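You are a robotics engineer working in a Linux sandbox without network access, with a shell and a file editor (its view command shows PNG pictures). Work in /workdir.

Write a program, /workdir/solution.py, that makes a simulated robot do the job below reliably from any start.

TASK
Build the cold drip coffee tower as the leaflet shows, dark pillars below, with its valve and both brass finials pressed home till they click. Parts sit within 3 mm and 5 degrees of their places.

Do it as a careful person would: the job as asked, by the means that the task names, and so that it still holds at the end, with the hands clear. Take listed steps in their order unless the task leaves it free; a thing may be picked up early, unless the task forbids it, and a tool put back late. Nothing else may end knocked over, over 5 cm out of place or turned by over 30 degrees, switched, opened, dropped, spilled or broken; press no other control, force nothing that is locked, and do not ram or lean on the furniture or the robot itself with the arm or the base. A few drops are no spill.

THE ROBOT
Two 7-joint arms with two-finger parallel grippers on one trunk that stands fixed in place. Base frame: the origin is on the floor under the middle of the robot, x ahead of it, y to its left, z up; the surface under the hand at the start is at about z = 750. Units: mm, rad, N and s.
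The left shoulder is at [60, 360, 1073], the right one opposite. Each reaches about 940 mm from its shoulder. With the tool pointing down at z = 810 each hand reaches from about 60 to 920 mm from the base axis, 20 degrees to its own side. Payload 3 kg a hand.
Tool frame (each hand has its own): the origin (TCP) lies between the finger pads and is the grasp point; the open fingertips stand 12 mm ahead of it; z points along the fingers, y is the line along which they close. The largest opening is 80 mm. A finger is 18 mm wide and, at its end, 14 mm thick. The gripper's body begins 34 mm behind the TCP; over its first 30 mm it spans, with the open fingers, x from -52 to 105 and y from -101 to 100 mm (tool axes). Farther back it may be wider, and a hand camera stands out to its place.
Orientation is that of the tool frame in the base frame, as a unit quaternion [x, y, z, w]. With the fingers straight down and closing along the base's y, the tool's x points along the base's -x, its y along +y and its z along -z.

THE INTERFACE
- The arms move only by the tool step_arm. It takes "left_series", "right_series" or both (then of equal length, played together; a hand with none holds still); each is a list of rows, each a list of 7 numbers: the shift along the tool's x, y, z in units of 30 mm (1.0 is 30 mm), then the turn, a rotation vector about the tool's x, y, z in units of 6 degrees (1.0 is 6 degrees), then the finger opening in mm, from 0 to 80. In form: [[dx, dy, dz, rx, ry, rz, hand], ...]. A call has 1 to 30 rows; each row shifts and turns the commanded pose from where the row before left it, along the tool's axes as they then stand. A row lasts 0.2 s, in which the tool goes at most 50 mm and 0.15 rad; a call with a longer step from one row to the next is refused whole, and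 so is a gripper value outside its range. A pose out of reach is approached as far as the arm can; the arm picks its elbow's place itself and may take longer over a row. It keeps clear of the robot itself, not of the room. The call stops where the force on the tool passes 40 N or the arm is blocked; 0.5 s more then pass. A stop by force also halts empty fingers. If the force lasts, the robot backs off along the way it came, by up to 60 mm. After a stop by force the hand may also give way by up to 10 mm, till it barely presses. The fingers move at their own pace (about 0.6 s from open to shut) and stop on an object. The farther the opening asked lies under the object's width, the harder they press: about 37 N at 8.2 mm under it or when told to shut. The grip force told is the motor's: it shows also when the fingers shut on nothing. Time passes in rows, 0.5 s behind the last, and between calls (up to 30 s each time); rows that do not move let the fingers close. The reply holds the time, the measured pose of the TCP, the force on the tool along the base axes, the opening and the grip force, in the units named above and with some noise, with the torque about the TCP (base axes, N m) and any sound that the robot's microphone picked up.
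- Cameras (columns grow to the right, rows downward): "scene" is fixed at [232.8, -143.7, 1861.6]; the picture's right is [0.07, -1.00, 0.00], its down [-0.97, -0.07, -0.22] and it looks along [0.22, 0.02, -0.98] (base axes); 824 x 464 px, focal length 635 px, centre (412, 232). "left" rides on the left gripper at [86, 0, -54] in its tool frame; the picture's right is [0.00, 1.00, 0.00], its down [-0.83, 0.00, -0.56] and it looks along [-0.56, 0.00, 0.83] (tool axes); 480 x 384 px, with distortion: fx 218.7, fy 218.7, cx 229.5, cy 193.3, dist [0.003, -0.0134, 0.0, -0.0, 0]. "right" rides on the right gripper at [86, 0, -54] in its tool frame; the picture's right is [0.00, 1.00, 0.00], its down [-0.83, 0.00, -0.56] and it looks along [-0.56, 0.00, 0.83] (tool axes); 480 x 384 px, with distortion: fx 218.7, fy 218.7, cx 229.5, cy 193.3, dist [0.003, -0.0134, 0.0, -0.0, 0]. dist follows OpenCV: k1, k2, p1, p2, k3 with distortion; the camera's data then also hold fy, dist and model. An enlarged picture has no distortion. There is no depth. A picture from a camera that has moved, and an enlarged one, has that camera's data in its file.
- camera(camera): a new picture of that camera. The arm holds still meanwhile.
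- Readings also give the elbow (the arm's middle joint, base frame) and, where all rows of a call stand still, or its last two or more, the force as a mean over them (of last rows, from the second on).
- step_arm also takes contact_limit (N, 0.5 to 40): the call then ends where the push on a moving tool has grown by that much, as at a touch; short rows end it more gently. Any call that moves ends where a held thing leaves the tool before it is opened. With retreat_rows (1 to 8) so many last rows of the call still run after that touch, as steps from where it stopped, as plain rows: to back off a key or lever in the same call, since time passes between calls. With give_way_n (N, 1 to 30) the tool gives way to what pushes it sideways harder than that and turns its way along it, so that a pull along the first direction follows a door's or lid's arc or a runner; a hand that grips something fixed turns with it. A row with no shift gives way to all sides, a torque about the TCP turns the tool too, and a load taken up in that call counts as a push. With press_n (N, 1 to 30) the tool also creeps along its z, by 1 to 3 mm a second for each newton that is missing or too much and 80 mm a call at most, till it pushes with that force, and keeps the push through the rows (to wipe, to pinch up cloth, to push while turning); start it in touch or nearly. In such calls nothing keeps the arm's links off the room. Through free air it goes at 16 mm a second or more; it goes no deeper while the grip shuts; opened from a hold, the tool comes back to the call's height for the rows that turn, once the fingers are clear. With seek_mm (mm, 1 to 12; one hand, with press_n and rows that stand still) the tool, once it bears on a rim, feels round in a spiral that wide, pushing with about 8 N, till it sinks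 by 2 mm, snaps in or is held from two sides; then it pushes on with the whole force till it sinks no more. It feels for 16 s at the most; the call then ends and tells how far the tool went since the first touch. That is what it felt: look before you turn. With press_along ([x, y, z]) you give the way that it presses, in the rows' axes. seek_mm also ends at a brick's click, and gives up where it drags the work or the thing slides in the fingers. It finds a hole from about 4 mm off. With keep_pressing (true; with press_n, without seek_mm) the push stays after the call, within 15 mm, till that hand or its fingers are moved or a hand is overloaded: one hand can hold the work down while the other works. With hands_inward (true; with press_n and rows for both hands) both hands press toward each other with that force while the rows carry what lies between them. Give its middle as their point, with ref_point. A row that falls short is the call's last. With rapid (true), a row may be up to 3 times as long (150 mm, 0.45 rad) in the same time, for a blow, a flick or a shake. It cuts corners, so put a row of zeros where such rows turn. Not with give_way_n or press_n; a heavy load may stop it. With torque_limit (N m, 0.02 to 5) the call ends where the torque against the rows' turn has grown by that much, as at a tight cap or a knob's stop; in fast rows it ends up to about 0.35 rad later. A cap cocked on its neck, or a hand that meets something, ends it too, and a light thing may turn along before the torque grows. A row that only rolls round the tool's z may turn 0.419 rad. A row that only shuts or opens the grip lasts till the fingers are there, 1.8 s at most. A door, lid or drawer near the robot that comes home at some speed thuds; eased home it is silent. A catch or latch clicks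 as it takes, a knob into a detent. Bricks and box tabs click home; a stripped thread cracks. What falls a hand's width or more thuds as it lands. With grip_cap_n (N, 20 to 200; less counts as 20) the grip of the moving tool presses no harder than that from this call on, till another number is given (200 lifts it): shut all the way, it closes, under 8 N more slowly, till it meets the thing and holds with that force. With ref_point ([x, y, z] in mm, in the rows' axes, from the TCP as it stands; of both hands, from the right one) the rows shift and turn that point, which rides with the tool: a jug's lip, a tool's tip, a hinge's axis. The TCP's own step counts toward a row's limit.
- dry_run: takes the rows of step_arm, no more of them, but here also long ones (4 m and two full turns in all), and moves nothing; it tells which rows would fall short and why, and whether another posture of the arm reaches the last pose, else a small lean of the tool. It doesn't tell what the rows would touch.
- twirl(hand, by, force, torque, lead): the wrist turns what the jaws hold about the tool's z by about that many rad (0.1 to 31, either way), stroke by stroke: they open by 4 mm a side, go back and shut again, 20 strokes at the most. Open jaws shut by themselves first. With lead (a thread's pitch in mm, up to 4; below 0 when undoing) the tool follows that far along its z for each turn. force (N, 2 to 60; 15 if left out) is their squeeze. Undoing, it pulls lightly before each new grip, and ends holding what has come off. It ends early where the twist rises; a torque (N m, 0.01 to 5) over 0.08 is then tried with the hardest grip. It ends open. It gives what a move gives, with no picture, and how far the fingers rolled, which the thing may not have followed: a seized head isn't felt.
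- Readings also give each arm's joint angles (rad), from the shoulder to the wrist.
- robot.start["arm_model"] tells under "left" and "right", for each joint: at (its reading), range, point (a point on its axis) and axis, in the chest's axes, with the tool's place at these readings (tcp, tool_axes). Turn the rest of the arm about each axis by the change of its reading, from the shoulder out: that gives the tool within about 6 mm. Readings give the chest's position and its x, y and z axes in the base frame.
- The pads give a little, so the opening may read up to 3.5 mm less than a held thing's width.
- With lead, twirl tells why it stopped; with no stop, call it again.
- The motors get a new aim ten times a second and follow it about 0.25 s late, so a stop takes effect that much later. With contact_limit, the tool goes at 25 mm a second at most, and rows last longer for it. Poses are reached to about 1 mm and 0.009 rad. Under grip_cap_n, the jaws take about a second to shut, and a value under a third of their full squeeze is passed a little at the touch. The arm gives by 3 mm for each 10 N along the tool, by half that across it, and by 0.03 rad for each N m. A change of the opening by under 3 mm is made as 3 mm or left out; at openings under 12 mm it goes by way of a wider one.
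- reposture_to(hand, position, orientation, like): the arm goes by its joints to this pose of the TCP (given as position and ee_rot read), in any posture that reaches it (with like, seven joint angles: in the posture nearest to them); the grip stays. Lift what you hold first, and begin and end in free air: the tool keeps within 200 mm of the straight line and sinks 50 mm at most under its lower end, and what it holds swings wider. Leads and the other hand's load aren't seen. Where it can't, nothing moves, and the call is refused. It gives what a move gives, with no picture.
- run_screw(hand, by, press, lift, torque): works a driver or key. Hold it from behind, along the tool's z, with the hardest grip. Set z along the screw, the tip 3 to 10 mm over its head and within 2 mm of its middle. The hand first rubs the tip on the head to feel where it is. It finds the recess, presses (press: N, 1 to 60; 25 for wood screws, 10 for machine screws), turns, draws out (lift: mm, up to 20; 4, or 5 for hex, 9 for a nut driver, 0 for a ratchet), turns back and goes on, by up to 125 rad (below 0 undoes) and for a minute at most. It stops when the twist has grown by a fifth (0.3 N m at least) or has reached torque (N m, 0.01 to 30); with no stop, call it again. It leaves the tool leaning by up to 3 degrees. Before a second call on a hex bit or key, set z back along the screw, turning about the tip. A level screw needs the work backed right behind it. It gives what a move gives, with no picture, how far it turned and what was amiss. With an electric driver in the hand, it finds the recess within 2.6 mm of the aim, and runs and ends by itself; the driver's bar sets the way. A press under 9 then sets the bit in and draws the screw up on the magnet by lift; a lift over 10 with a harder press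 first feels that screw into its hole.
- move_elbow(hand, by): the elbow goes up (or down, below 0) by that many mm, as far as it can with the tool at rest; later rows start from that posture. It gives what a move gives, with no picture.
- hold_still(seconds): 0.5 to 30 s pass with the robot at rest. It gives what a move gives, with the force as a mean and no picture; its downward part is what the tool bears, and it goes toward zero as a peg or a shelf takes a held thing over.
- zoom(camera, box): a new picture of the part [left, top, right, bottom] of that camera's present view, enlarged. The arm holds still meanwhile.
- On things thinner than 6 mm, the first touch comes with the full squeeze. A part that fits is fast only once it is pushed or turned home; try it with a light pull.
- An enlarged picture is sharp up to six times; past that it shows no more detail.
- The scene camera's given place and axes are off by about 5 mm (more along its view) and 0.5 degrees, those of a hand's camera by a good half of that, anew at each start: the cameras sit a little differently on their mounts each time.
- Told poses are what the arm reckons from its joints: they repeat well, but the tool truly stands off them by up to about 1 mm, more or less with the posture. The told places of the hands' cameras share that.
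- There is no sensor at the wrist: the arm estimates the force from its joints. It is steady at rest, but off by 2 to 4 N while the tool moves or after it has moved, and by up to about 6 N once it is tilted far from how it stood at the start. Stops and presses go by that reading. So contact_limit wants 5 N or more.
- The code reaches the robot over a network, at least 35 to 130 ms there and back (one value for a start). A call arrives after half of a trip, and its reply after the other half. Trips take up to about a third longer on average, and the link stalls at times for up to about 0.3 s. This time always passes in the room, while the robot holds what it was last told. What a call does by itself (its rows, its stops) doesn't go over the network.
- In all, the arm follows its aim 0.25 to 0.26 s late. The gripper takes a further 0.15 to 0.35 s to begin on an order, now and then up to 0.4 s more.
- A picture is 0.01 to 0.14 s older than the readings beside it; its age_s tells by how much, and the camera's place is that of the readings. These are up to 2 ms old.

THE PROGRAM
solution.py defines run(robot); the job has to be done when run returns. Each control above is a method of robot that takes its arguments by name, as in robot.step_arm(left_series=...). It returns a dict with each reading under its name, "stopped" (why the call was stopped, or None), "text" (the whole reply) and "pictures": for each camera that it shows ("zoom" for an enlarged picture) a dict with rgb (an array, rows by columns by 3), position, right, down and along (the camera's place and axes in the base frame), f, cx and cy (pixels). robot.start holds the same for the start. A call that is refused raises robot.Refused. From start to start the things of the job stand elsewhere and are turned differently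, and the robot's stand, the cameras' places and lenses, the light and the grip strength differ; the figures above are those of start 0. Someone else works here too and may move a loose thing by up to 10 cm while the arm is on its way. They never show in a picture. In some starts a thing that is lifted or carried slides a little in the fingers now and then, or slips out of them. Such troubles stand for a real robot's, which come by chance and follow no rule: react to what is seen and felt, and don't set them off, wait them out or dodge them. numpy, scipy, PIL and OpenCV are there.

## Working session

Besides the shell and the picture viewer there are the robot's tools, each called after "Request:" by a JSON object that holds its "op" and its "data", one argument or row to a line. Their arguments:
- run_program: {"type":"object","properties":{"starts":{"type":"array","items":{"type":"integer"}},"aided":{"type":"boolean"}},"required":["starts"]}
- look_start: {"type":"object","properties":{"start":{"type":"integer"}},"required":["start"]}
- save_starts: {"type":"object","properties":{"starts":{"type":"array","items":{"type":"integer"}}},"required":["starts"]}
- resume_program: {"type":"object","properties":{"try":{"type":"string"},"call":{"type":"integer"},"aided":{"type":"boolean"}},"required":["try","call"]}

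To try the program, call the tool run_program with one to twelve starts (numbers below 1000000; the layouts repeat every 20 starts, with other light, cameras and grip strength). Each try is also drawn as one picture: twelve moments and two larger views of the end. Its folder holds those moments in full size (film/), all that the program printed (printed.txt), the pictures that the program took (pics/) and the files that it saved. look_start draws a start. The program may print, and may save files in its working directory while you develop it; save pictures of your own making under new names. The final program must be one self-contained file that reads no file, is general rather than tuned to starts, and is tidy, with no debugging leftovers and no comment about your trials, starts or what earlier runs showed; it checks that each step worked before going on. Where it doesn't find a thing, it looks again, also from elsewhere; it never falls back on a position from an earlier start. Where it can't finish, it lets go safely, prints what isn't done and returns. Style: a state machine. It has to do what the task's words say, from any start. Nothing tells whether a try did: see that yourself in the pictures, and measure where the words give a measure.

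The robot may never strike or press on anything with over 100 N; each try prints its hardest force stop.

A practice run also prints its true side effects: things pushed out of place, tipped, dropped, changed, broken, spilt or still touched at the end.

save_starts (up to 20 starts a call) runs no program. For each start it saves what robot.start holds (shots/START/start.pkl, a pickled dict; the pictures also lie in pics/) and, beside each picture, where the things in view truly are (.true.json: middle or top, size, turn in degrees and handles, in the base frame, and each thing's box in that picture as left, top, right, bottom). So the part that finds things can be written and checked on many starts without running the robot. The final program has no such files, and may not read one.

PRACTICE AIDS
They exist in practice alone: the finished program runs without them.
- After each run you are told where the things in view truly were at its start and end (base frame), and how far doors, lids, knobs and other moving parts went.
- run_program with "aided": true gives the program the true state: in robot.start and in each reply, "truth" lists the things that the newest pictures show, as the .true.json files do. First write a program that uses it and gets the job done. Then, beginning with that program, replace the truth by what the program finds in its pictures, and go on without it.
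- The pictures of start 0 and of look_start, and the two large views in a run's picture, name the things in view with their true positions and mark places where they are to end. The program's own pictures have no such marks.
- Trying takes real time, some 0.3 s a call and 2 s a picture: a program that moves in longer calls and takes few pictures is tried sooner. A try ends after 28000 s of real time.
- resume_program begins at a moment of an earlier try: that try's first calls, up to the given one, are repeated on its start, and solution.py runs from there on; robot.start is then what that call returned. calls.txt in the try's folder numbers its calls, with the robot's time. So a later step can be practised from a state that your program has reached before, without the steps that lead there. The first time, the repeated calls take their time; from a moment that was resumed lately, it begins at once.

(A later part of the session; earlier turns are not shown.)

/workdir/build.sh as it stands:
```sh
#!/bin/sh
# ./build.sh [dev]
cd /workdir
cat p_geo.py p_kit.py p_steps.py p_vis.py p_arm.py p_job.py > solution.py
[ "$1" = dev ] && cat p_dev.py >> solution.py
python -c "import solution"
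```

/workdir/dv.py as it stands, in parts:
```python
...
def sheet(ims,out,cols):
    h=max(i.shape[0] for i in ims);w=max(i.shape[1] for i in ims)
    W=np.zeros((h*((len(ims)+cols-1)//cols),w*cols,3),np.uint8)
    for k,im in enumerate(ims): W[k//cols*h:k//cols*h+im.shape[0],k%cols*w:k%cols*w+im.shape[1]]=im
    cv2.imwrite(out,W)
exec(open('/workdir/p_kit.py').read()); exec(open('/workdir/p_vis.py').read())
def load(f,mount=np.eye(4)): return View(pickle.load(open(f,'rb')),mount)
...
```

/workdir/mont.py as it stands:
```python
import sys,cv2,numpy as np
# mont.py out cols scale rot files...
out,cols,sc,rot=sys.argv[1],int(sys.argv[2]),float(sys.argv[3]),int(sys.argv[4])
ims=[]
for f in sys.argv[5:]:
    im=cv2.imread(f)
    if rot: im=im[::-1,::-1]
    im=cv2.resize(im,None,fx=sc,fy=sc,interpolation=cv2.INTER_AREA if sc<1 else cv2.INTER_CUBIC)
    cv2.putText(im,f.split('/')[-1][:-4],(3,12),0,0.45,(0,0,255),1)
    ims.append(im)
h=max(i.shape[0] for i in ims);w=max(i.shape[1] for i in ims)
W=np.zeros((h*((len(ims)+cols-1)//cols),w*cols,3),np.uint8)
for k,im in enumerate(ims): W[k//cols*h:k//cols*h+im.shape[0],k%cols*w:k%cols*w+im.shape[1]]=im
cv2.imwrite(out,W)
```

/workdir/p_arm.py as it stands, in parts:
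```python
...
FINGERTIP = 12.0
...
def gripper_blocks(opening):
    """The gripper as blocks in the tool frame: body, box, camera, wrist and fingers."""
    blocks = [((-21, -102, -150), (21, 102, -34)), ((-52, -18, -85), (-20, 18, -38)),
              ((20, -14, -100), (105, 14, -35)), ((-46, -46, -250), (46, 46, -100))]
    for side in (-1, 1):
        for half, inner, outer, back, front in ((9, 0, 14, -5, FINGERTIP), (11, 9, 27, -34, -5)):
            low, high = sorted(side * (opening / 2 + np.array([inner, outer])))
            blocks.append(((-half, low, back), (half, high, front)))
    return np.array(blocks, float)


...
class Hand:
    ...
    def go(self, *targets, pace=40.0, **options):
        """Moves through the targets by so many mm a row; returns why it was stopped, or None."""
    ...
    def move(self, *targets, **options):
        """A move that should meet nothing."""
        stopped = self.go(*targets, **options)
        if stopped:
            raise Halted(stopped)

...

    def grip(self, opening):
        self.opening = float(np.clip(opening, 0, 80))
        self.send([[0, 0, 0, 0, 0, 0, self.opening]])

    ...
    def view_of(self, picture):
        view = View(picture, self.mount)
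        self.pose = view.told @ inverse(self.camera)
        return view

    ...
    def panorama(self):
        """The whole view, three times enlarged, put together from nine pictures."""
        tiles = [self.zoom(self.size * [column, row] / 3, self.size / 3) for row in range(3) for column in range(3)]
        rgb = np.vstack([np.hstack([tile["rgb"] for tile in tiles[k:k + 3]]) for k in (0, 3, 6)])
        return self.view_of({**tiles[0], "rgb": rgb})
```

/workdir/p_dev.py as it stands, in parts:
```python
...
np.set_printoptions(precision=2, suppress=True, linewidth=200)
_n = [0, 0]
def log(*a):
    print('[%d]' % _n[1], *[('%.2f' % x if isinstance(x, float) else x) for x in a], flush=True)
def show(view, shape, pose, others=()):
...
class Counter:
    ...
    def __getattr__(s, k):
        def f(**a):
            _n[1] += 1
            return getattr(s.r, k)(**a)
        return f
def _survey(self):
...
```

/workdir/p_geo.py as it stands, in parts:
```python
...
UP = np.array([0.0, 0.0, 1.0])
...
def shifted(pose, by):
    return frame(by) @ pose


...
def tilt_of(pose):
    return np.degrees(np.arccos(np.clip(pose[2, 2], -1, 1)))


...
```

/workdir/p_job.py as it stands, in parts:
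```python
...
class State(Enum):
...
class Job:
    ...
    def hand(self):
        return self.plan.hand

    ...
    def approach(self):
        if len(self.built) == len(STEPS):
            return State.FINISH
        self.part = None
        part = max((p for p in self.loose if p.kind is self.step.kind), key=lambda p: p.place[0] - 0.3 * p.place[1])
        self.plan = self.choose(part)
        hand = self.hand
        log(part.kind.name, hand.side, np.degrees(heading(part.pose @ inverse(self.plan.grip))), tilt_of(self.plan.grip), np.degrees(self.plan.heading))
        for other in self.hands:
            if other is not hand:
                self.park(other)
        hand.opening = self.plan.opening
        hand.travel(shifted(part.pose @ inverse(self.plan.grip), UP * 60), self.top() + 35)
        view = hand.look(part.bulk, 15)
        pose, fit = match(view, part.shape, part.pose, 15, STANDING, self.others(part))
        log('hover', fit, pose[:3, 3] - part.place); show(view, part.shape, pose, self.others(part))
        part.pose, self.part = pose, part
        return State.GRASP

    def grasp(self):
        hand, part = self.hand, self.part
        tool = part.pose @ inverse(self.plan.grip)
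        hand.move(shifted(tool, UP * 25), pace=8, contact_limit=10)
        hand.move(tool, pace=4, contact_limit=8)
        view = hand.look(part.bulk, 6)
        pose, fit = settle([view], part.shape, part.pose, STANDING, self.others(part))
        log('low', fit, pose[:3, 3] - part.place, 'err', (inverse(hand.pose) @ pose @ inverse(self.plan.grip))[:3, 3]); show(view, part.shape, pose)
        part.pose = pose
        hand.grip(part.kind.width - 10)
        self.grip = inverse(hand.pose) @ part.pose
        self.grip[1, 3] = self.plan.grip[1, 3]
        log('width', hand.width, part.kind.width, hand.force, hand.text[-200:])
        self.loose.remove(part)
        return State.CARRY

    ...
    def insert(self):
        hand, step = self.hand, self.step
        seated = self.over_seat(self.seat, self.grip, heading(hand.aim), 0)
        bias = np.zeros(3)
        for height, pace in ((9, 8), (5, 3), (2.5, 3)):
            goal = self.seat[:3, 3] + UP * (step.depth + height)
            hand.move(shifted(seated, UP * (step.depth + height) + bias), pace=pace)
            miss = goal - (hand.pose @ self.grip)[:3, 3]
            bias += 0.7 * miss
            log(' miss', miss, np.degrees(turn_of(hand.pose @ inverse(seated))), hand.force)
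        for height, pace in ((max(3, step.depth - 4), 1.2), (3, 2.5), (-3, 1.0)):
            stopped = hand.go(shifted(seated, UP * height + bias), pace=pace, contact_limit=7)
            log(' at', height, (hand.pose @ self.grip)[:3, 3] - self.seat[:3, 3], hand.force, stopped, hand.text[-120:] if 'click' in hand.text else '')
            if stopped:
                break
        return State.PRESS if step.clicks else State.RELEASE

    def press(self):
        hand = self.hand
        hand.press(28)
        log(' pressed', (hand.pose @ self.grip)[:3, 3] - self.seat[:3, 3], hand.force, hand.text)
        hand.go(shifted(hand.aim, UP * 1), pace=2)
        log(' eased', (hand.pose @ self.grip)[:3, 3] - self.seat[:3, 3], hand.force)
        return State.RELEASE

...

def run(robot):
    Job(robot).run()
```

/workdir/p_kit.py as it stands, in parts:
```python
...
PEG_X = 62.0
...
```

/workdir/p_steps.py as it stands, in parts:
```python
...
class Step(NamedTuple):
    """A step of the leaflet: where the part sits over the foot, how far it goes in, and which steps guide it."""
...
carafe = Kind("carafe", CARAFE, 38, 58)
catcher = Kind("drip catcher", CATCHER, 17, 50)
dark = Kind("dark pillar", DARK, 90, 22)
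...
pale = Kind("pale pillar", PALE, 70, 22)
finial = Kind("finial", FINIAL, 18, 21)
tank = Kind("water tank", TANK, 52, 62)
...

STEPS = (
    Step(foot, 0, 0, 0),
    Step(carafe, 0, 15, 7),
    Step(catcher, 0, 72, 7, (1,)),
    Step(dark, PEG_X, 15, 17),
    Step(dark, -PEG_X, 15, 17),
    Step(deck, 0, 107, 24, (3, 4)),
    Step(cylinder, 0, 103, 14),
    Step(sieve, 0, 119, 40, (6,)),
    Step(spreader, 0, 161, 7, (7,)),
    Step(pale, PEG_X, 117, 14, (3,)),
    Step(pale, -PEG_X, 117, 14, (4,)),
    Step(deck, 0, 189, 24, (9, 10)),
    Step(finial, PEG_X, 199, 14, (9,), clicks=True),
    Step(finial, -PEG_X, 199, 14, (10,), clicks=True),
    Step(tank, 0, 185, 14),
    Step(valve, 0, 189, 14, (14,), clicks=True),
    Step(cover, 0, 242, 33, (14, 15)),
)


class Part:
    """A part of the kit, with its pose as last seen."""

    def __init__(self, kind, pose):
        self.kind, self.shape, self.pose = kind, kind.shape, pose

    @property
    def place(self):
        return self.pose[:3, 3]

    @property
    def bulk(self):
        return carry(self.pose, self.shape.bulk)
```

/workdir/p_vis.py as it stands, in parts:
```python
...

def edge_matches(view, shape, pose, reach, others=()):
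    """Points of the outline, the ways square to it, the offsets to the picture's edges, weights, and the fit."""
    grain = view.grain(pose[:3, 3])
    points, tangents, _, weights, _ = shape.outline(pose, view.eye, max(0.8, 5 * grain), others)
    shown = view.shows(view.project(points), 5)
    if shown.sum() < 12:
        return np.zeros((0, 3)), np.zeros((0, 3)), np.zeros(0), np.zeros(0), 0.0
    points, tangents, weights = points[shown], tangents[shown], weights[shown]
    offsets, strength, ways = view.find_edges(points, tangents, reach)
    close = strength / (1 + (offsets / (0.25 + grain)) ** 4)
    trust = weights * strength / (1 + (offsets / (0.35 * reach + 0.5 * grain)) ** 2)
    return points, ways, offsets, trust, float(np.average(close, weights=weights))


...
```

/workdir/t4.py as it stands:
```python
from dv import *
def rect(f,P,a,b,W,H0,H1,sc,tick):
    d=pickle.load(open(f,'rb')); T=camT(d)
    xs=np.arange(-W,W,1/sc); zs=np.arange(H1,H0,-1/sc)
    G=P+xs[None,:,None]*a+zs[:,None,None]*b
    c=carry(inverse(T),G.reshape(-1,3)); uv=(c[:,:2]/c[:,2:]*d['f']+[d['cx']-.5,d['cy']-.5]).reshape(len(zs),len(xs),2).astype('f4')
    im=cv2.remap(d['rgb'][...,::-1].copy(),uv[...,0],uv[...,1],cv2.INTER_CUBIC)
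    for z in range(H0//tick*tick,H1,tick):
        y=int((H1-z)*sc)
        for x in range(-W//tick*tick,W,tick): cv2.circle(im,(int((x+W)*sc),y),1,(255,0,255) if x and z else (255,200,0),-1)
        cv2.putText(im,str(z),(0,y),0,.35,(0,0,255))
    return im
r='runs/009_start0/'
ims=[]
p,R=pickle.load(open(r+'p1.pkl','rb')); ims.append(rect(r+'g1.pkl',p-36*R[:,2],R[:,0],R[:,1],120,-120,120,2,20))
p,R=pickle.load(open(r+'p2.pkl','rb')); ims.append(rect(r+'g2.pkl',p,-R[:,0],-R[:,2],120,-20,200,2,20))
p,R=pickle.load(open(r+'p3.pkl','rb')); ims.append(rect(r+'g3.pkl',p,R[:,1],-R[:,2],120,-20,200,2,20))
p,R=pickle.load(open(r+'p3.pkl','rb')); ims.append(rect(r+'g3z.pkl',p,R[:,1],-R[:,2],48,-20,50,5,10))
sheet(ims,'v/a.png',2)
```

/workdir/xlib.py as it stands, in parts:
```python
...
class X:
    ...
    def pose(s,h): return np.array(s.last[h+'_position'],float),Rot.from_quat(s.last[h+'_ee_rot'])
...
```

Request:
{"op": "run_program", "data": {
  "starts": [101,111,112,115,118,122],
  "aided": true
}}

```text
start 101: the program ran to its end; ended at 17 s after 24 calls; force stops 0; side effects: none; picture: runs/012_start101/film.png
truly, at the start (base frame, mm): drip tower foot middle [511.0, -105.0, 766.0], turned -98.0 degrees; tower deck middle [463.0, 278.0, 766.0], turned -90.0 degrees; tower deck middle [379.0, 278.0, 766.0], turned -90.0 degrees; long dark pillar middle [467.0, 162.0, 812.0], turned -90.0 degrees; long dark pillar middle [467.0, 98.0, 812.0], turned -90.0 degrees; short pale pillar middle [401.0, 162.0, 802.0], turned -90.0 degrees; short pale pillar middle [401.0, 98.0, 802.0], turned -90.0 degrees; white drip spreader middle [327.0, 102.0, 762.0], turned -90.0 degrees; glass carafe middle [432.0, -283.0, 786.0], turned -87.0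 degrees; black drip catcher middle [328.0, -289.0, 762.0], turned -87.0 degrees; glass brew cylinder middle [437.0, -383.0, 782.0], turned -87.0 degrees; steel coffee filter middle [333.0, -389.0, 778.0], turned -87.0 degrees; glass water tank middle [442.0, -487.0, 785.0], turned -87.0 degrees; wooden tank cover middle [338.0, -492.0, 765.0], turned -87.0 degrees; brass finial middle [313.0, 328.0, 767.0], turned -90.0 degrees; brass finial middle [313.0, 266.0, 767.0], turned -90.0 degrees
truly, at the end (base frame, mm): drip tower foot middle [511.0, -105.0, 766.0], turned -98.0 degrees; tower deck middle [463.0, 278.0, 766.0], turned -90.0 degrees; tower deck middle [379.0, 278.0, 766.0], turned -90.0 degrees; long dark pillar middle [467.0, 162.0, 812.0], turned -90.0 degrees; long dark pillar middle [467.0, 98.0, 812.0], turned -90.0 degrees; short pale pillar middle [401.0, 162.0, 802.0], turned -90.0 degrees; short pale pillar middle [401.0, 98.0, 802.0], turned -90.0 degrees; white drip spreader middle [327.0, 102.0, 762.0], turned -90.0 degrees; glass carafe middle [432.0, -283.0, 786.0], turned -87.0 degrees; black drip catcher middle [328.0, -289.0, 762.0], turned -87.0 degrees; glass brew cylinder middle [437.0, -383.0, 782.0], turned -87.0 degrees; steel coffee filter middle [333.0, -389.0, 778.0], turned -87.0 degrees; glass water tank middle [442.0, -487.0, 785.0], turned -87.0 degrees; wooden tank cover middle [338.0, -492.0, 765.0], turned -87.0 degrees; brass finial middle [313.0, 328.0, 767.0], turned -90.0 degrees; brass finial middle [313.0, 266.0, 767.0], turned -90.0 degrees
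[(605.2, 671.3, 564.5), (646.4, 208.4, 576.9), (585.2, -242.2, 557.7), (640.6, 683.5, 195.7), (656.2, 208.5, 195.8), (631.2, -261.2, 195.7), (607.2, 672.1, -174.0), (646.9, 208.4, -185.5), (587.2, -243.0, -167.4)]
[(605.2, 671.3, 564.5), (646.4, 208.4, 576.9), (585.2, -242.2, 557.7), (640.6, 683.5, 195.7), (656.2, 208.5, 195.8), (631.2, -261.2, 195.7), (607.2, 672.1, -174.0), (646.9, 208.4, -185.5), (587.2, -243.0, -167.4)]

start 111: the program ran to its end; ended at 16 s after 24 calls; force stops 0; side effects: none; picture: runs/012_start111/film.png
truly, at the start (base frame, mm): drip tower foot middle [506.0, 96.0, 766.0], turned -89.0 degrees; tower deck middle [463.0, 478.0, 766.0], turned -90.0 degrees; tower deck middle [379.0, 478.0, 766.0], turned -90.0 degrees; long dark pillar middle [467.0, 362.0, 812.0], turned -90.0 degrees; long dark pillar middle [467.0, 298.0, 812.0], turned -90.0 degrees; short pale pillar middle [401.0, 362.0, 802.0], turned -90.0 degrees; short pale pillar middle [401.0, 298.0, 802.0], turned -90.0 degrees; white drip spreader middle [327.0, 302.0, 762.0], turned -90.0 degrees; glass carafe middle [436.0, -85.0, 786.0], turned -90.0 degrees; black drip catcher middle [332.0, -85.0, 762.0], turned -90.0 degrees; glass brew cylinder middle [437.0, -185.0, 782.0], turned -90.0 degrees; steel coffee filter middle [333.0, -185.0, 778.0], turned -90.0 degrees; glass water tank middle [437.0, -289.0, 785.0], turned -90.0 degrees; wooden tank cover middle [333.0, -289.0, 765.0], turned -90.0 degrees; brass finial middle [313.0, 528.0, 767.0], turned -90.0 degrees; brass finial middle [313.0, 466.0, 767.0], turned -90.0 degrees
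truly, at the end (base frame, mm): drip tower foot middle [506.0, 96.0, 766.0], turned -89.0 degrees; tower deck middle [463.0, 478.0, 766.0], turned -90.0 degrees; tower deck middle [379.0, 478.0, 766.0], turned -90.0 degrees; long dark pillar middle [467.0, 362.0, 812.0], turned -90.0 degrees; long dark pillar middle [467.0, 298.0, 812.0], turned -90.0 degrees; short pale pillar middle [401.0, 362.0, 802.0], turned -90.0 degrees; short pale pillar middle [401.0, 298.0, 802.0], turned -90.0 degrees; white drip spreader middle [327.0, 302.0, 762.0], turned -90.0 degrees; glass carafe middle [436.0, -85.0, 786.0], turned -90.0 degrees; black drip catcher middle [332.0, -85.0, 762.0], turned -90.0 degrees; glass brew cylinder middle [437.0, -185.0, 782.0], turned -90.0 degrees; steel coffee filter middle [333.0, -185.0, 778.0], turned -90.0 degrees; glass water tank middle [437.0, -289.0, 785.0], turned -90.0 degrees; wooden tank cover middle [333.0, -289.0, 765.0], turned -90.0 degrees; brass finial middle [313.0, 528.0, 767.0], turned -90.0 degrees; brass finial middle [313.0, 466.0, 767.0], turned -90.0 degrees
[(605.2, 671.3, 564.5), (646.4, 208.4, 576.9), (585.2, -242.2, 557.7), (640.6, 683.5, 195.7), (656.2, 208.5, 195.8), (631.2, -261.2, 195.7), (607.2, 672.1, -174.0), (646.9, 208.4, -185.5), (587.2, -243.0, -167.4)]
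[(605.2, 671.3, 564.5), (646.4, 208.4, 576.9), (585.2, -242.2, 557.7), (640.6, 683.5, 195.7), (656.2, 208.5, 195.8), (631.2, -261.2, 195.7), (607.2, 672.1, -174.0), (646.9, 208.4, -185.5), (587.2, -243.0, -167.4)]

start 112: the program ran to its end; ended at 16 s after 24 calls; force stops 0; side effects: none; picture: runs/012_start112/film.png
truly, at the start (base frame, mm): drip tower foot middle [711.0, -49.0, 766.0], turned -104.0 degrees; tower deck middle [644.0, 325.0, 766.0], turned -87.0 degrees; tower deck middle [560.0, 320.0, 766.0], turned -87.0 degrees; long dark pillar middle [654.0, 209.0, 812.0], turned -87.0 degrees; long dark pillar middle [658.0, 145.0, 812.0], turned -87.0 degrees; short pale pillar middle [588.0, 205.0, 802.0], turned -87.0 degrees; short pale pillar middle [592.0, 142.0, 802.0], turned -87.0 degrees; white drip spreader middle [518.0, 141.0, 762.0], turned -87.0 degrees; glass carafe middle [635.0, -235.0, 786.0], turned -91.0 degrees; black drip catcher middle [531.0, -233.0, 762.0], turned -91.0 degrees; glass brew cylinder middle [634.0, -335.0, 782.0], turned -91.0 degrees; steel coffee filter middle [530.0, -333.0, 778.0], turned -91.0 degrees; glass water tank middle [632.0, -439.0, 785.0], turned -91.0 degrees; wooden tank cover middle [528.0, -437.0, 765.0], turned -91.0 degrees; brass finial middle [491.0, 366.0, 767.0], turned -87.0 degrees; brass finial middle [495.0, 304.0, 767.0], turned -87.0 degrees
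truly, at the end (base frame, mm): drip tower foot middle [711.0, -49.0, 766.0], turned -104.0 degrees; tower deck middle [644.0, 325.0, 766.0], turned -87.0 degrees; tower deck middle [560.0, 320.0, 766.0], turned -87.0 degrees; long dark pillar middle [654.0, 209.0, 812.0], turned -87.0 degrees; long dark pillar middle [658.0, 145.0, 812.0], turned -87.0 degrees; short pale pillar middle [588.0, 205.0, 802.0], turned -87.0 degrees; short pale pillar middle [592.0, 142.0, 802.0], turned -87.0 degrees; white drip spreader middle [518.0, 141.0, 762.0], turned -87.0 degrees; glass carafe middle [635.0, -235.0, 786.0], turned -91.0 degrees; black drip catcher middle [531.0, -233.0, 762.0], turned -91.0 degrees; glass brew cylinder middle [634.0, -335.0, 782.0], turned -91.0 degrees; steel coffee filter middle [530.0, -333.0, 778.0], turned -91.0 degrees; glass water tank middle [632.0, -439.0, 785.0], turned -91.0 degrees; wooden tank cover middle [528.0, -437.0, 765.0], turned -91.0 degrees; brass finial middle [491.0, 366.0, 767.0], turned -87.0 degrees; brass finial middle [495.0, 304.0, 767.0], turned -87.0 degrees
[(605.2, 671.3, 564.5), (646.4, 208.4, 576.9), (585.2, -242.2, 557.7), (640.6, 683.5, 195.7), (656.2, 208.5, 195.8), (631.2, -261.2, 195.7), (607.2, 672.1, -174.0), (646.9, 208.4, -185.5), (587.2, -243.0, -167.4)]
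[(605.2, 671.3, 564.5), (646.4, 208.4, 576.9), (585.2, -242.2, 557.7), (640.6, 683.5, 195.7), (656.2, 208.5, 195.8), (631.2, -261.2, 195.7), (607.2, 672.1, -174.0), (646.9, 208.4, -185.5), (587.2, -243.0, -167.4)]

start 115: the program ran to its end; ended at 17 s after 24 calls; force stops 0; side effects: none; picture: runs/012_start115/film.png
truly, at the start (base frame, mm): drip tower foot middle [500.0, 55.0, 766.0], turned -90.0 degrees; tower deck middle [445.0, 439.0, 766.0], turned -88.0 degrees; tower deck middle [361.0, 437.0, 766.0], turned -88.0 degrees; long dark pillar middle [453.0, 324.0, 812.0], turned -88.0 degrees; long dark pillar middle [455.0, 260.0, 812.0], turned -88.0 degrees; short pale pillar middle [387.0, 322.0, 802.0], turned -88.0 degrees; short pale pillar middle [389.0, 258.0, 802.0], turned -88.0 degrees; white drip spreader middle [315.0, 259.0, 762.0], turned -88.0 degrees; glass carafe middle [435.0, -125.0, 786.0], turned -90.0 degrees; black drip catcher middle [331.0, -126.0, 762.0], turned -90.0 degrees; glass brew cylinder middle [435.0, -225.0, 782.0], turned -90.0 degrees; steel coffee filter middle [331.0, -226.0, 778.0], turned -90.0 degrees; glass water tank middle [436.0, -329.0, 785.0], turned -90.0 degrees; wooden tank cover middle [332.0, -330.0, 765.0], turned -90.0 degrees; brass finial middle [294.0, 485.0, 767.0], turned -88.0 degrees; brass finial middle [296.0, 423.0, 767.0], turned -88.0 degrees
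truly, at the end (base frame, mm): drip tower foot middle [500.0, 55.0, 766.0], turned -90.0 degrees; tower deck middle [445.0, 439.0, 766.0], turned -88.0 degrees; tower deck middle [361.0, 437.0, 766.0], turned -88.0 degrees; long dark pillar middle [453.0, 324.0, 812.0], turned -88.0 degrees; long dark pillar middle [455.0, 260.0, 812.0], turned -88.0 degrees; short pale pillar middle [387.0, 322.0, 802.0], turned -88.0 degrees; short pale pillar middle [389.0, 258.0, 802.0], turned -88.0 degrees; white drip spreader middle [315.0, 259.0, 762.0], turned -88.0 degrees; glass carafe middle [435.0, -125.0, 786.0], turned -90.0 degrees; black drip catcher middle [331.0, -126.0, 762.0], turned -90.0 degrees; glass brew cylinder middle [435.0, -225.0, 782.0], turned -90.0 degrees; steel coffee filter middle [331.0, -226.0, 778.0], turned -90.0 degrees; glass water tank middle [436.0, -329.0, 785.0], turned -90.0 degrees; wooden tank cover middle [332.0, -330.0, 765.0], turned -90.0 degrees; brass finial middle [294.0, 485.0, 767.0], turned -88.0 degrees; brass finial middle [296.0, 423.0, 767.0], turned -88.0 degrees
[(605.2, 671.3, 564.5), (646.4, 208.4, 576.9), (585.2, -242.2, 557.7), (640.6, 683.5, 195.7), (656.2, 208.5, 195.8), (631.2, -261.2, 195.7), (607.2, 672.1, -174.0), (646.9, 208.4, -185.5), (587.2, -243.0, -167.4)]
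[(605.2, 671.3, 564.5), (646.4, 208.4, 576.9), (585.2, -242.2, 557.7), (640.6, 683.5, 195.7), (656.2, 208.5, 195.8), (631.2, -261.2, 195.7), (607.2, 672.1, -174.0), (646.9, 208.4, -185.5), (587.2, -243.0, -167.4)]

start 118: the program ran to its end; ended at 17 s after 24 calls; force stops 0; side effects: none; picture: runs/012_start118/film.png
truly, at the start (base frame, mm): drip tower foot middle [601.0, 100.0, 766.0], turned -96.0 degrees; tower deck middle [550.0, 480.0, 766.0], turned -92.0 degrees; tower deck middle [466.0, 483.0, 766.0], turned -92.0 degrees; long dark pillar middle [550.0, 364.0, 812.0], turned -92.0 degrees; long dark pillar middle [548.0, 300.0, 812.0], turned -92.0 degrees; short pale pillar middle [484.0, 366.0, 802.0], turned -92.0 degrees; short pale pillar middle [482.0, 302.0, 802.0], turned -92.0 degrees; white drip spreader middle [408.0, 309.0, 762.0], turned -92.0 degrees; glass carafe middle [529.0, -81.0, 786.0], turned -90.0 degrees; black drip catcher middle [425.0, -80.0, 762.0], turned -90.0 degrees; glass brew cylinder middle [528.0, -181.0, 782.0], turned -90.0 degrees; steel coffee filter middle [424.0, -180.0, 778.0], turned -90.0 degrees; glass water tank middle [527.0, -285.0, 785.0], turned -90.0 degrees; wooden tank cover middle [423.0, -284.0, 765.0], turned -90.0 degrees; brass finial middle [402.0, 535.0, 767.0], turned -92.0 degrees; brass finial middle [400.0, 473.0, 767.0], turned -92.0 degrees
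truly, at the end (base frame, mm): drip tower foot middle [601.0, 100.0, 766.0], turned -96.0 degrees; tower deck middle [550.0, 480.0, 766.0], turned -92.0 degrees; tower deck middle [466.0, 483.0, 766.0], turned -92.0 degrees; long dark pillar middle [550.0, 364.0, 812.0], turned -92.0 degrees; long dark pillar middle [548.0, 300.0, 812.0], turned -92.0 degrees; short pale pillar middle [484.0, 366.0, 802.0], turned -92.0 degrees; short pale pillar middle [482.0, 302.0, 802.0], turned -92.0 degrees; white drip spreader middle [408.0, 309.0, 762.0], turned -92.0 degrees; glass carafe middle [529.0, -81.0, 786.0], turned -90.0 degrees; black drip catcher middle [425.0, -80.0, 762.0], turned -90.0 degrees; glass brew cylinder middle [528.0, -181.0, 782.0], turned -90.0 degrees; steel coffee filter middle [424.0, -180.0, 778.0], turned -90.0 degrees; glass water tank middle [527.0, -285.0, 785.0], turned -90.0 degrees; wooden tank cover middle [423.0, -284.0, 765.0], turned -90.0 degrees; brass finial middle [402.0, 535.0, 767.0], turned -92.0 degrees; brass finial middle [400.0, 473.0, 767.0], turned -92.0 degrees
[(605.2, 671.3, 564.5), (646.4, 208.4, 576.9), (585.2, -242.2, 557.7), (640.6, 683.5, 195.7), (656.2, 208.5, 195.8), (631.2, -261.2, 195.7), (607.2, 672.1, -174.0), (646.9, 208.4, -185.5), (587.2, -243.0, -167.4)]
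[(605.2, 671.3, 564.5), (646.4, 208.4, 576.9), (585.2, -242.2, 557.7), (640.6, 683.5, 195.7), (656.2, 208.5, 195.8), (631.2, -261.2, 195.7), (607.2, 672.1, -174.0), (646.9, 208.4, -185.5), (587.2, -243.0, -167.4)]

start 122: the program ran to its end; ended at 17 s after 24 calls; force stops 0; side effects: none; picture: runs/012_start122/film.png
truly, at the start (base frame, mm): drip tower foot middle [649.0, -49.0, 766.0], turned 2.0 degrees; tower deck middle [599.0, 406.0, 766.0], turned -89.0 degrees; tower deck middle [515.0, 404.0, 766.0], turned -89.0 degrees; long dark pillar middle [606.0, 290.0, 812.0], turned -89.0 degrees; long dark pillar middle [607.0, 226.0, 812.0], turned -89.0 degrees; short pale pillar middle [540.0, 288.0, 802.0], turned -89.0 degrees; short pale pillar middle [541.0, 224.0, 802.0], turned -89.0 degrees; white drip spreader middle [467.0, 226.0, 762.0], turned -89.0 degrees; glass carafe middle [590.0, -199.0, 786.0], turned -88.0 degrees; black drip catcher middle [486.0, -202.0, 762.0], turned -88.0 degrees; glass brew cylinder middle [593.0, -299.0, 782.0], turned -88.0 degrees; steel coffee filter middle [489.0, -302.0, 778.0], turned -88.0 degrees; glass water tank middle [595.0, -403.0, 785.0], turned -88.0 degrees; wooden tank cover middle [491.0, -406.0, 765.0], turned -88.0 degrees; brass finial middle [448.0, 452.0, 767.0], turned -89.0 degrees; brass finial middle [449.0, 390.0, 767.0], turned -89.0 degrees
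truly, at the end (base frame, mm): drip tower foot middle [649.0, -49.0, 766.0], turned 2.0 degrees; tower deck middle [599.0, 406.0, 766.0], turned -89.0 degrees; tower deck middle [515.0, 404.0, 766.0], turned -89.0 degrees; long dark pillar middle [606.0, 290.0, 812.0], turned -89.0 degrees; long dark pillar middle [607.0, 226.0, 812.0], turned -89.0 degrees; short pale pillar middle [540.0, 288.0, 802.0], turned -89.0 degrees; short pale pillar middle [541.0, 224.0, 802.0], turned -89.0 degrees; white drip spreader middle [467.0, 226.0, 762.0], turned -89.0 degrees; glass carafe middle [590.0, -199.0, 786.0], turned -88.0 degrees; black drip catcher middle [486.0, -202.0, 762.0], turned -88.0 degrees; glass brew cylinder middle [593.0, -299.0, 782.0], turned -88.0 degrees; steel coffee filter middle [489.0, -302.0, 778.0], turned -88.0 degrees; glass water tank middle [595.0, -403.0, 785.0], turned -88.0 degrees; wooden tank cover middle [491.0, -406.0, 765.0], turned -88.0 degrees; brass finial middle [448.0, 452.0, 767.0], turned -89.0 degrees; brass finial middle [449.0, 390.0, 767.0], turned -89.0 degrees
[(605.2, 671.3, 564.5), (646.4, 208.4, 576.9), (585.2, -242.2, 557.7), (640.6, 683.5, 195.7), (656.2, 208.5, 195.8), (631.2, -261.2, 195.7), (607.2, 672.1, -174.0), (646.9, 208.4, -185.5), (587.2, -243.0, -167.4)]
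[(605.2, 671.3, 564.5), (646.4, 208.4, 576.9), (585.2, -242.2, 557.7), (640.6, 683.5, 195.7), (656.2, 208.5, 195.8), (631.2, -261.2, 195.7), (607.2, 672.1, -174.0), (646.9, 208.4, -185.5), (587.2, -243.0, -167.4)]
```

```bash
cd /workdir && python - <<'EOF'
s=open('p_arm.py').read()
s=s[:s.index('        rgb = np.vstack')]+'''        return self.view_of(stitch(tiles))
'''
open('p_arm.py','w').write(s)
s=open('p_vis.py').read()
s=s.replace('''def edge_matches(''','''def stitch(tiles):
    """One picture from three by three enlarged ones."""
    f = tiles[4]["f"]
    size = np.array(tiles[4]["rgb"].shape[1::-1])
    centre = np.array([tiles[4]["cx"], tiles[4]["cy"]]) + size
    canvas = np.zeros((3 * size[1], 3 * size[0], 3), np.uint8)
    for tile in tiles:
        scale = f / tile["f"]
        shift = centre - 0.5 - scale * (np.array([tile["cx"], tile["cy"]]) - 0.5)
        warp = np.column_stack([scale * np.eye(2), shift])
        covered = cv2.warpAffine(np.ones(size[::-1], np.uint8), warp, canvas.shape[1::-1], flags=cv2.INTER_NEAREST)
        warped = cv2.warpAffine(tile["rgb"], warp, canvas.shape[1::-1], borderMode=cv2.BORDER_REPLICATE)
        canvas[covered > 0] = warped[covered > 0]
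    return {**tiles[4], "rgb": canvas, "cx": centre[0], "cy": centre[1]}


def edge_matches(''',1)
open('p_vis.py','w').write(s)
EOF
cat > t5.py <<'EOF'
from dv import *
import os
def tiles(run):
    out=[]
    for f in sorted(glob.glob(run+'/pics/*_zoom.json')):
        d=json.load(open(f)); d['rgb']=cv2.imread(f[:-4]+'png')[...,::-1].copy(); out.append(d)
    return out
if __name__=='__main__':
  for r in sorted(glob.glob('runs/012_*')):
    t=tiles(r)
    for k,h in enumerate(('left','right')):
        p=stitch(t[9*k:9*k+9]); pickle.dump(p,open(f'{r}/pan_{h}.pkl','wb')); cv2.imwrite(f'{r}/pan_{h}.png',p['rgb'][...,::-1])
    print(r,[(t['name'],t['centre'],t['size'],t['yaw']) for t in pickle.load(open(r+'/truth.pkl','rb')) if 'tray' in t['name'] or 'valve' in t['name']], len(pickle.load(open(r+'/truth.pkl','rb'))))
EOF
python t5.py; python mont.py v/a.png 2 0.62 1 runs/012_start112/pan_left.png runs/012_start112/pan_right.png runs/012_start111/pan_left.png runs/012_start111/pan_right.png
```

```text
runs/012_start101 [] 16
runs/012_start111 [] 16
runs/012_start112 [] 16
runs/012_start115 [] 16
runs/012_start118 [] 16
runs/012_start122 [] 16
```

View /workdir/v/a.png

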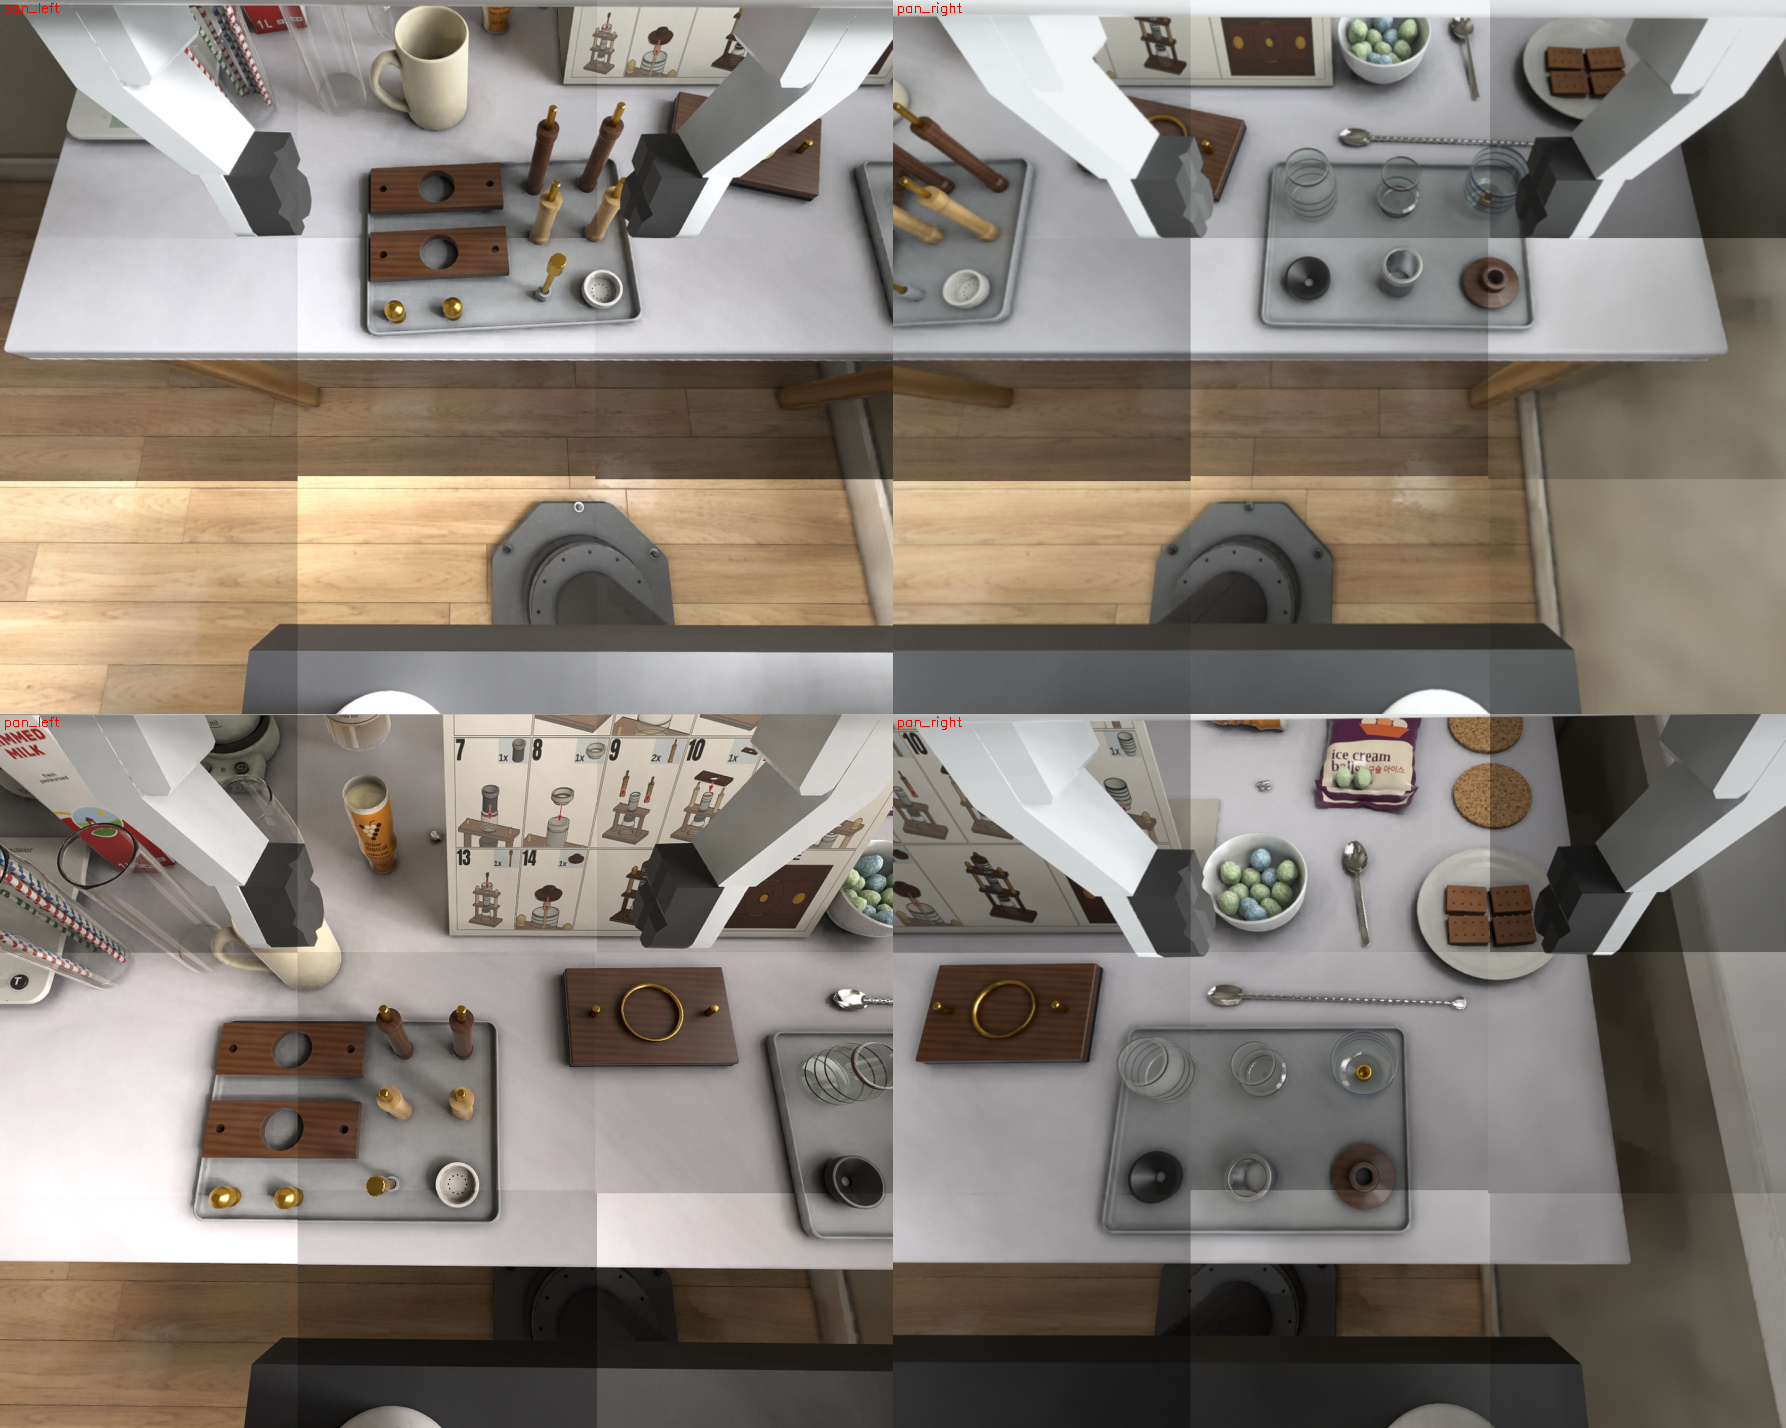

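```bash
cd /workdir && cat > t6.py <<'EOF'
from dv import *
from t4 import rect
ims=[]
ims.append(rect('runs/012_start111/pan_left.pkl',np.array([394.5,412,760.]),np.array([0,-1.,0]),np.array([1.,0,0]),180,-130,130,3,20))
ims.append(rect('runs/012_start111/pan_right.pkl',np.array([384.5,-187,760.]),np.array([0,-1.,0]),np.array([1.,0,0]),180,-130,130,3,20))
sheet(ims,'v/a.png',1)
EOF
sed -i 's/^r=.runs/if __name__!="__main__": raise SystemExit\n&/' t4.py; python - <<'EOF'
s=open('/workdir/t4.py').read(); open('/workdir/t4.py','w').write(s[:s.index('if __name__')])
EOF
python t6.py
```

```text
(no output)
```

View /workdir/v/a.png

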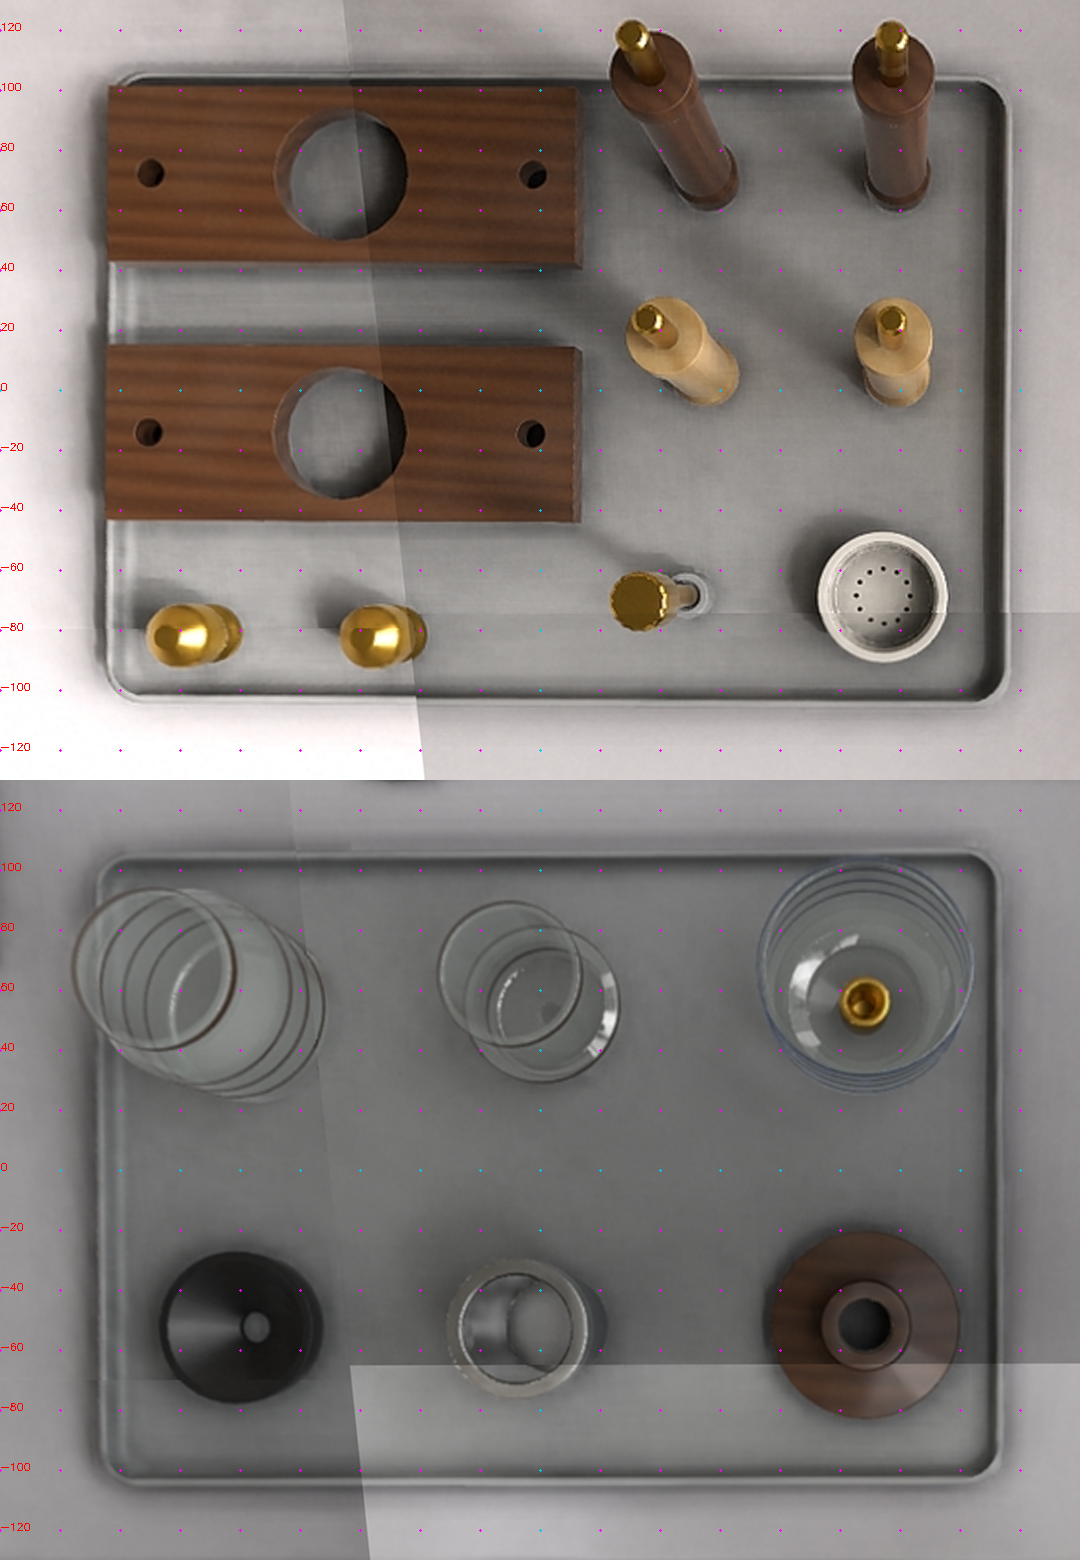

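```bash
cd /workdir && python - <<'EOF'
import re
s=open('p_steps.py').read()
s=s.replace('CATCHER, 17, 50','CATCHER, 20.5, 50').replace('FINIAL, 18, 21','FINIAL, 21, 21')
old=s[s.index('STEPS = ('):s.index('class Part')]
new='''STEPS = (
    Step(foot, 0, 0, 0),
    Step(carafe, 0, 15.7, 7),
    Step(catcher, 0, 72.7, 7, (1,)),
    Step(dark, PEG_X, 15.7, 17),
    Step(dark, -PEG_X, 15.7, 17),
    Step(deck, 0, 108, 24, (3, 4)),
    Step(cylinder, 0, 104, 14),
    Step(sieve, 0, 120, 40, (6,)),
    Step(spreader, 0, 162, 7, (7,)),
    Step(pale, PEG_X, 118, 14, (3,)),
    Step(pale, -PEG_X, 118, 14, (4,)),
    Step(deck, 0, 190.5, 24, (9, 10)),
    Step(finial, PEG_X, 200.5, 14, (9,), clicks=True),
    Step(finial, -PEG_X, 200.5, 14, (10,), clicks=True),
    Step(tank, 0, 186.5, 14),
    Step(valve, 0, 190.5, 14, (14,), clicks=True),
    Step(cover, 0, 243.5, 33, (14, 15)),
)


'''
open('p_steps.py','w').write(s.replace(old,new))
s=open('p_arm.py').read()
s=s.replace('((9, 0, 14, -5, FINGERTIP), (11, 9, 27, -34, -5))','((9, 0, 14, -5, FINGERTIP), (10, 9, 21, -12, -5), (11, 9, 27, -34, -12))')
s=s.replace('''    def grip(self, opening):''','''    def grip(self, opening):''')
open('p_arm.py','w').write(s)
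s=open('p_job.py').read()
s=s.replace("hand.force, hand.text[-200:])","hand.force)").replace("stopped, hand.text[-120:] if 'click' in hand.text else '')","'STOP' if stopped else '')").replace("hand.force, hand.text)","hand.force)")
s=s.replace("        hand.move(tool, pace=4, contact_limit=8)\n","        if hand.go(tool, pace=4, contact_limit=8):\n            log('touch', hand.pose[:3, 3] - tool[:3, 3])\n            hand.move(shifted(hand.aim, UP * 1.5))\n")
s=s.replace("tilt_of(self.plan.grip)","180 - tilt_of(self.plan.grip)")
open('p_job.py','w').write(s)
s=open('p_dev.py').read()
s=s.replace("flush=True)","flush=True, file=_f)").replace("_n = [0, 0]","_n = [0, 0]\nimport pickle, os\n_f = open('log.txt' if os.getcwd() != '/workdir' else os.devnull, 'w')")
s=s.replace('''            return getattr(s.r, k)(**a)
''','''            r = getattr(s.r, k)(**a)
            for l in r['text'].split('\\n'):
                if any(w in l.lower() for w in ('sound', 'click', 'heard', 'thud', 'press', 'seek', 'short', 'left the', 'slip', 'slid')) or (r['stopped'] and l.startswith('stopped') and 'as much as' not in l): log('   TEXT', l[:300])
            return r
''')
s=s[:s.index('def run(robot):')]+'''KINDS_ = {k.name: k for k in [s.kind for s in STEPS]}
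_approach = Job.approach
def _dump(self):
    pickle.dump(dict(start={k: v for k, v in self.hands[0].robot.start.items() if k != 'truth'}, hands=[(h.aim, h.opening, h.mount) for h in self.hands], loose=[(p.kind.name, p.pose) for p in self.loose], built=[(p.kind.name, p.pose) for p in self.built]), open('st%03d.pkl' % _n[1], 'wb'))
    return _approach(self)
Job.approach = _dump
def run(robot):
    c = Counter(robot)
    if 'arm_model' in robot.start and robot.start['t'] == 0:
        return Job(c).run()
    path = open('/workdir/resume.txt').read().strip()
    d = pickle.load(open(path, 'rb')); _n[1] = int(path[-7:-4])
    c.start = d['start']; job = Job(c)
    for h, v in zip(job.hands, d['hands']):
        h.aim, h.opening, h.mount = v; h.pose = h.aim
    job.loose, job.built = ([Part(KINDS_[n], p) for n, p in d[k]] for k in ('loose', 'built'))
    Job.survey = lambda self: State.APPROACH
    job.run()
'''
open('p_dev.py','w').write(s)
EOF
./build.sh dev
```

```text
(no output)
```

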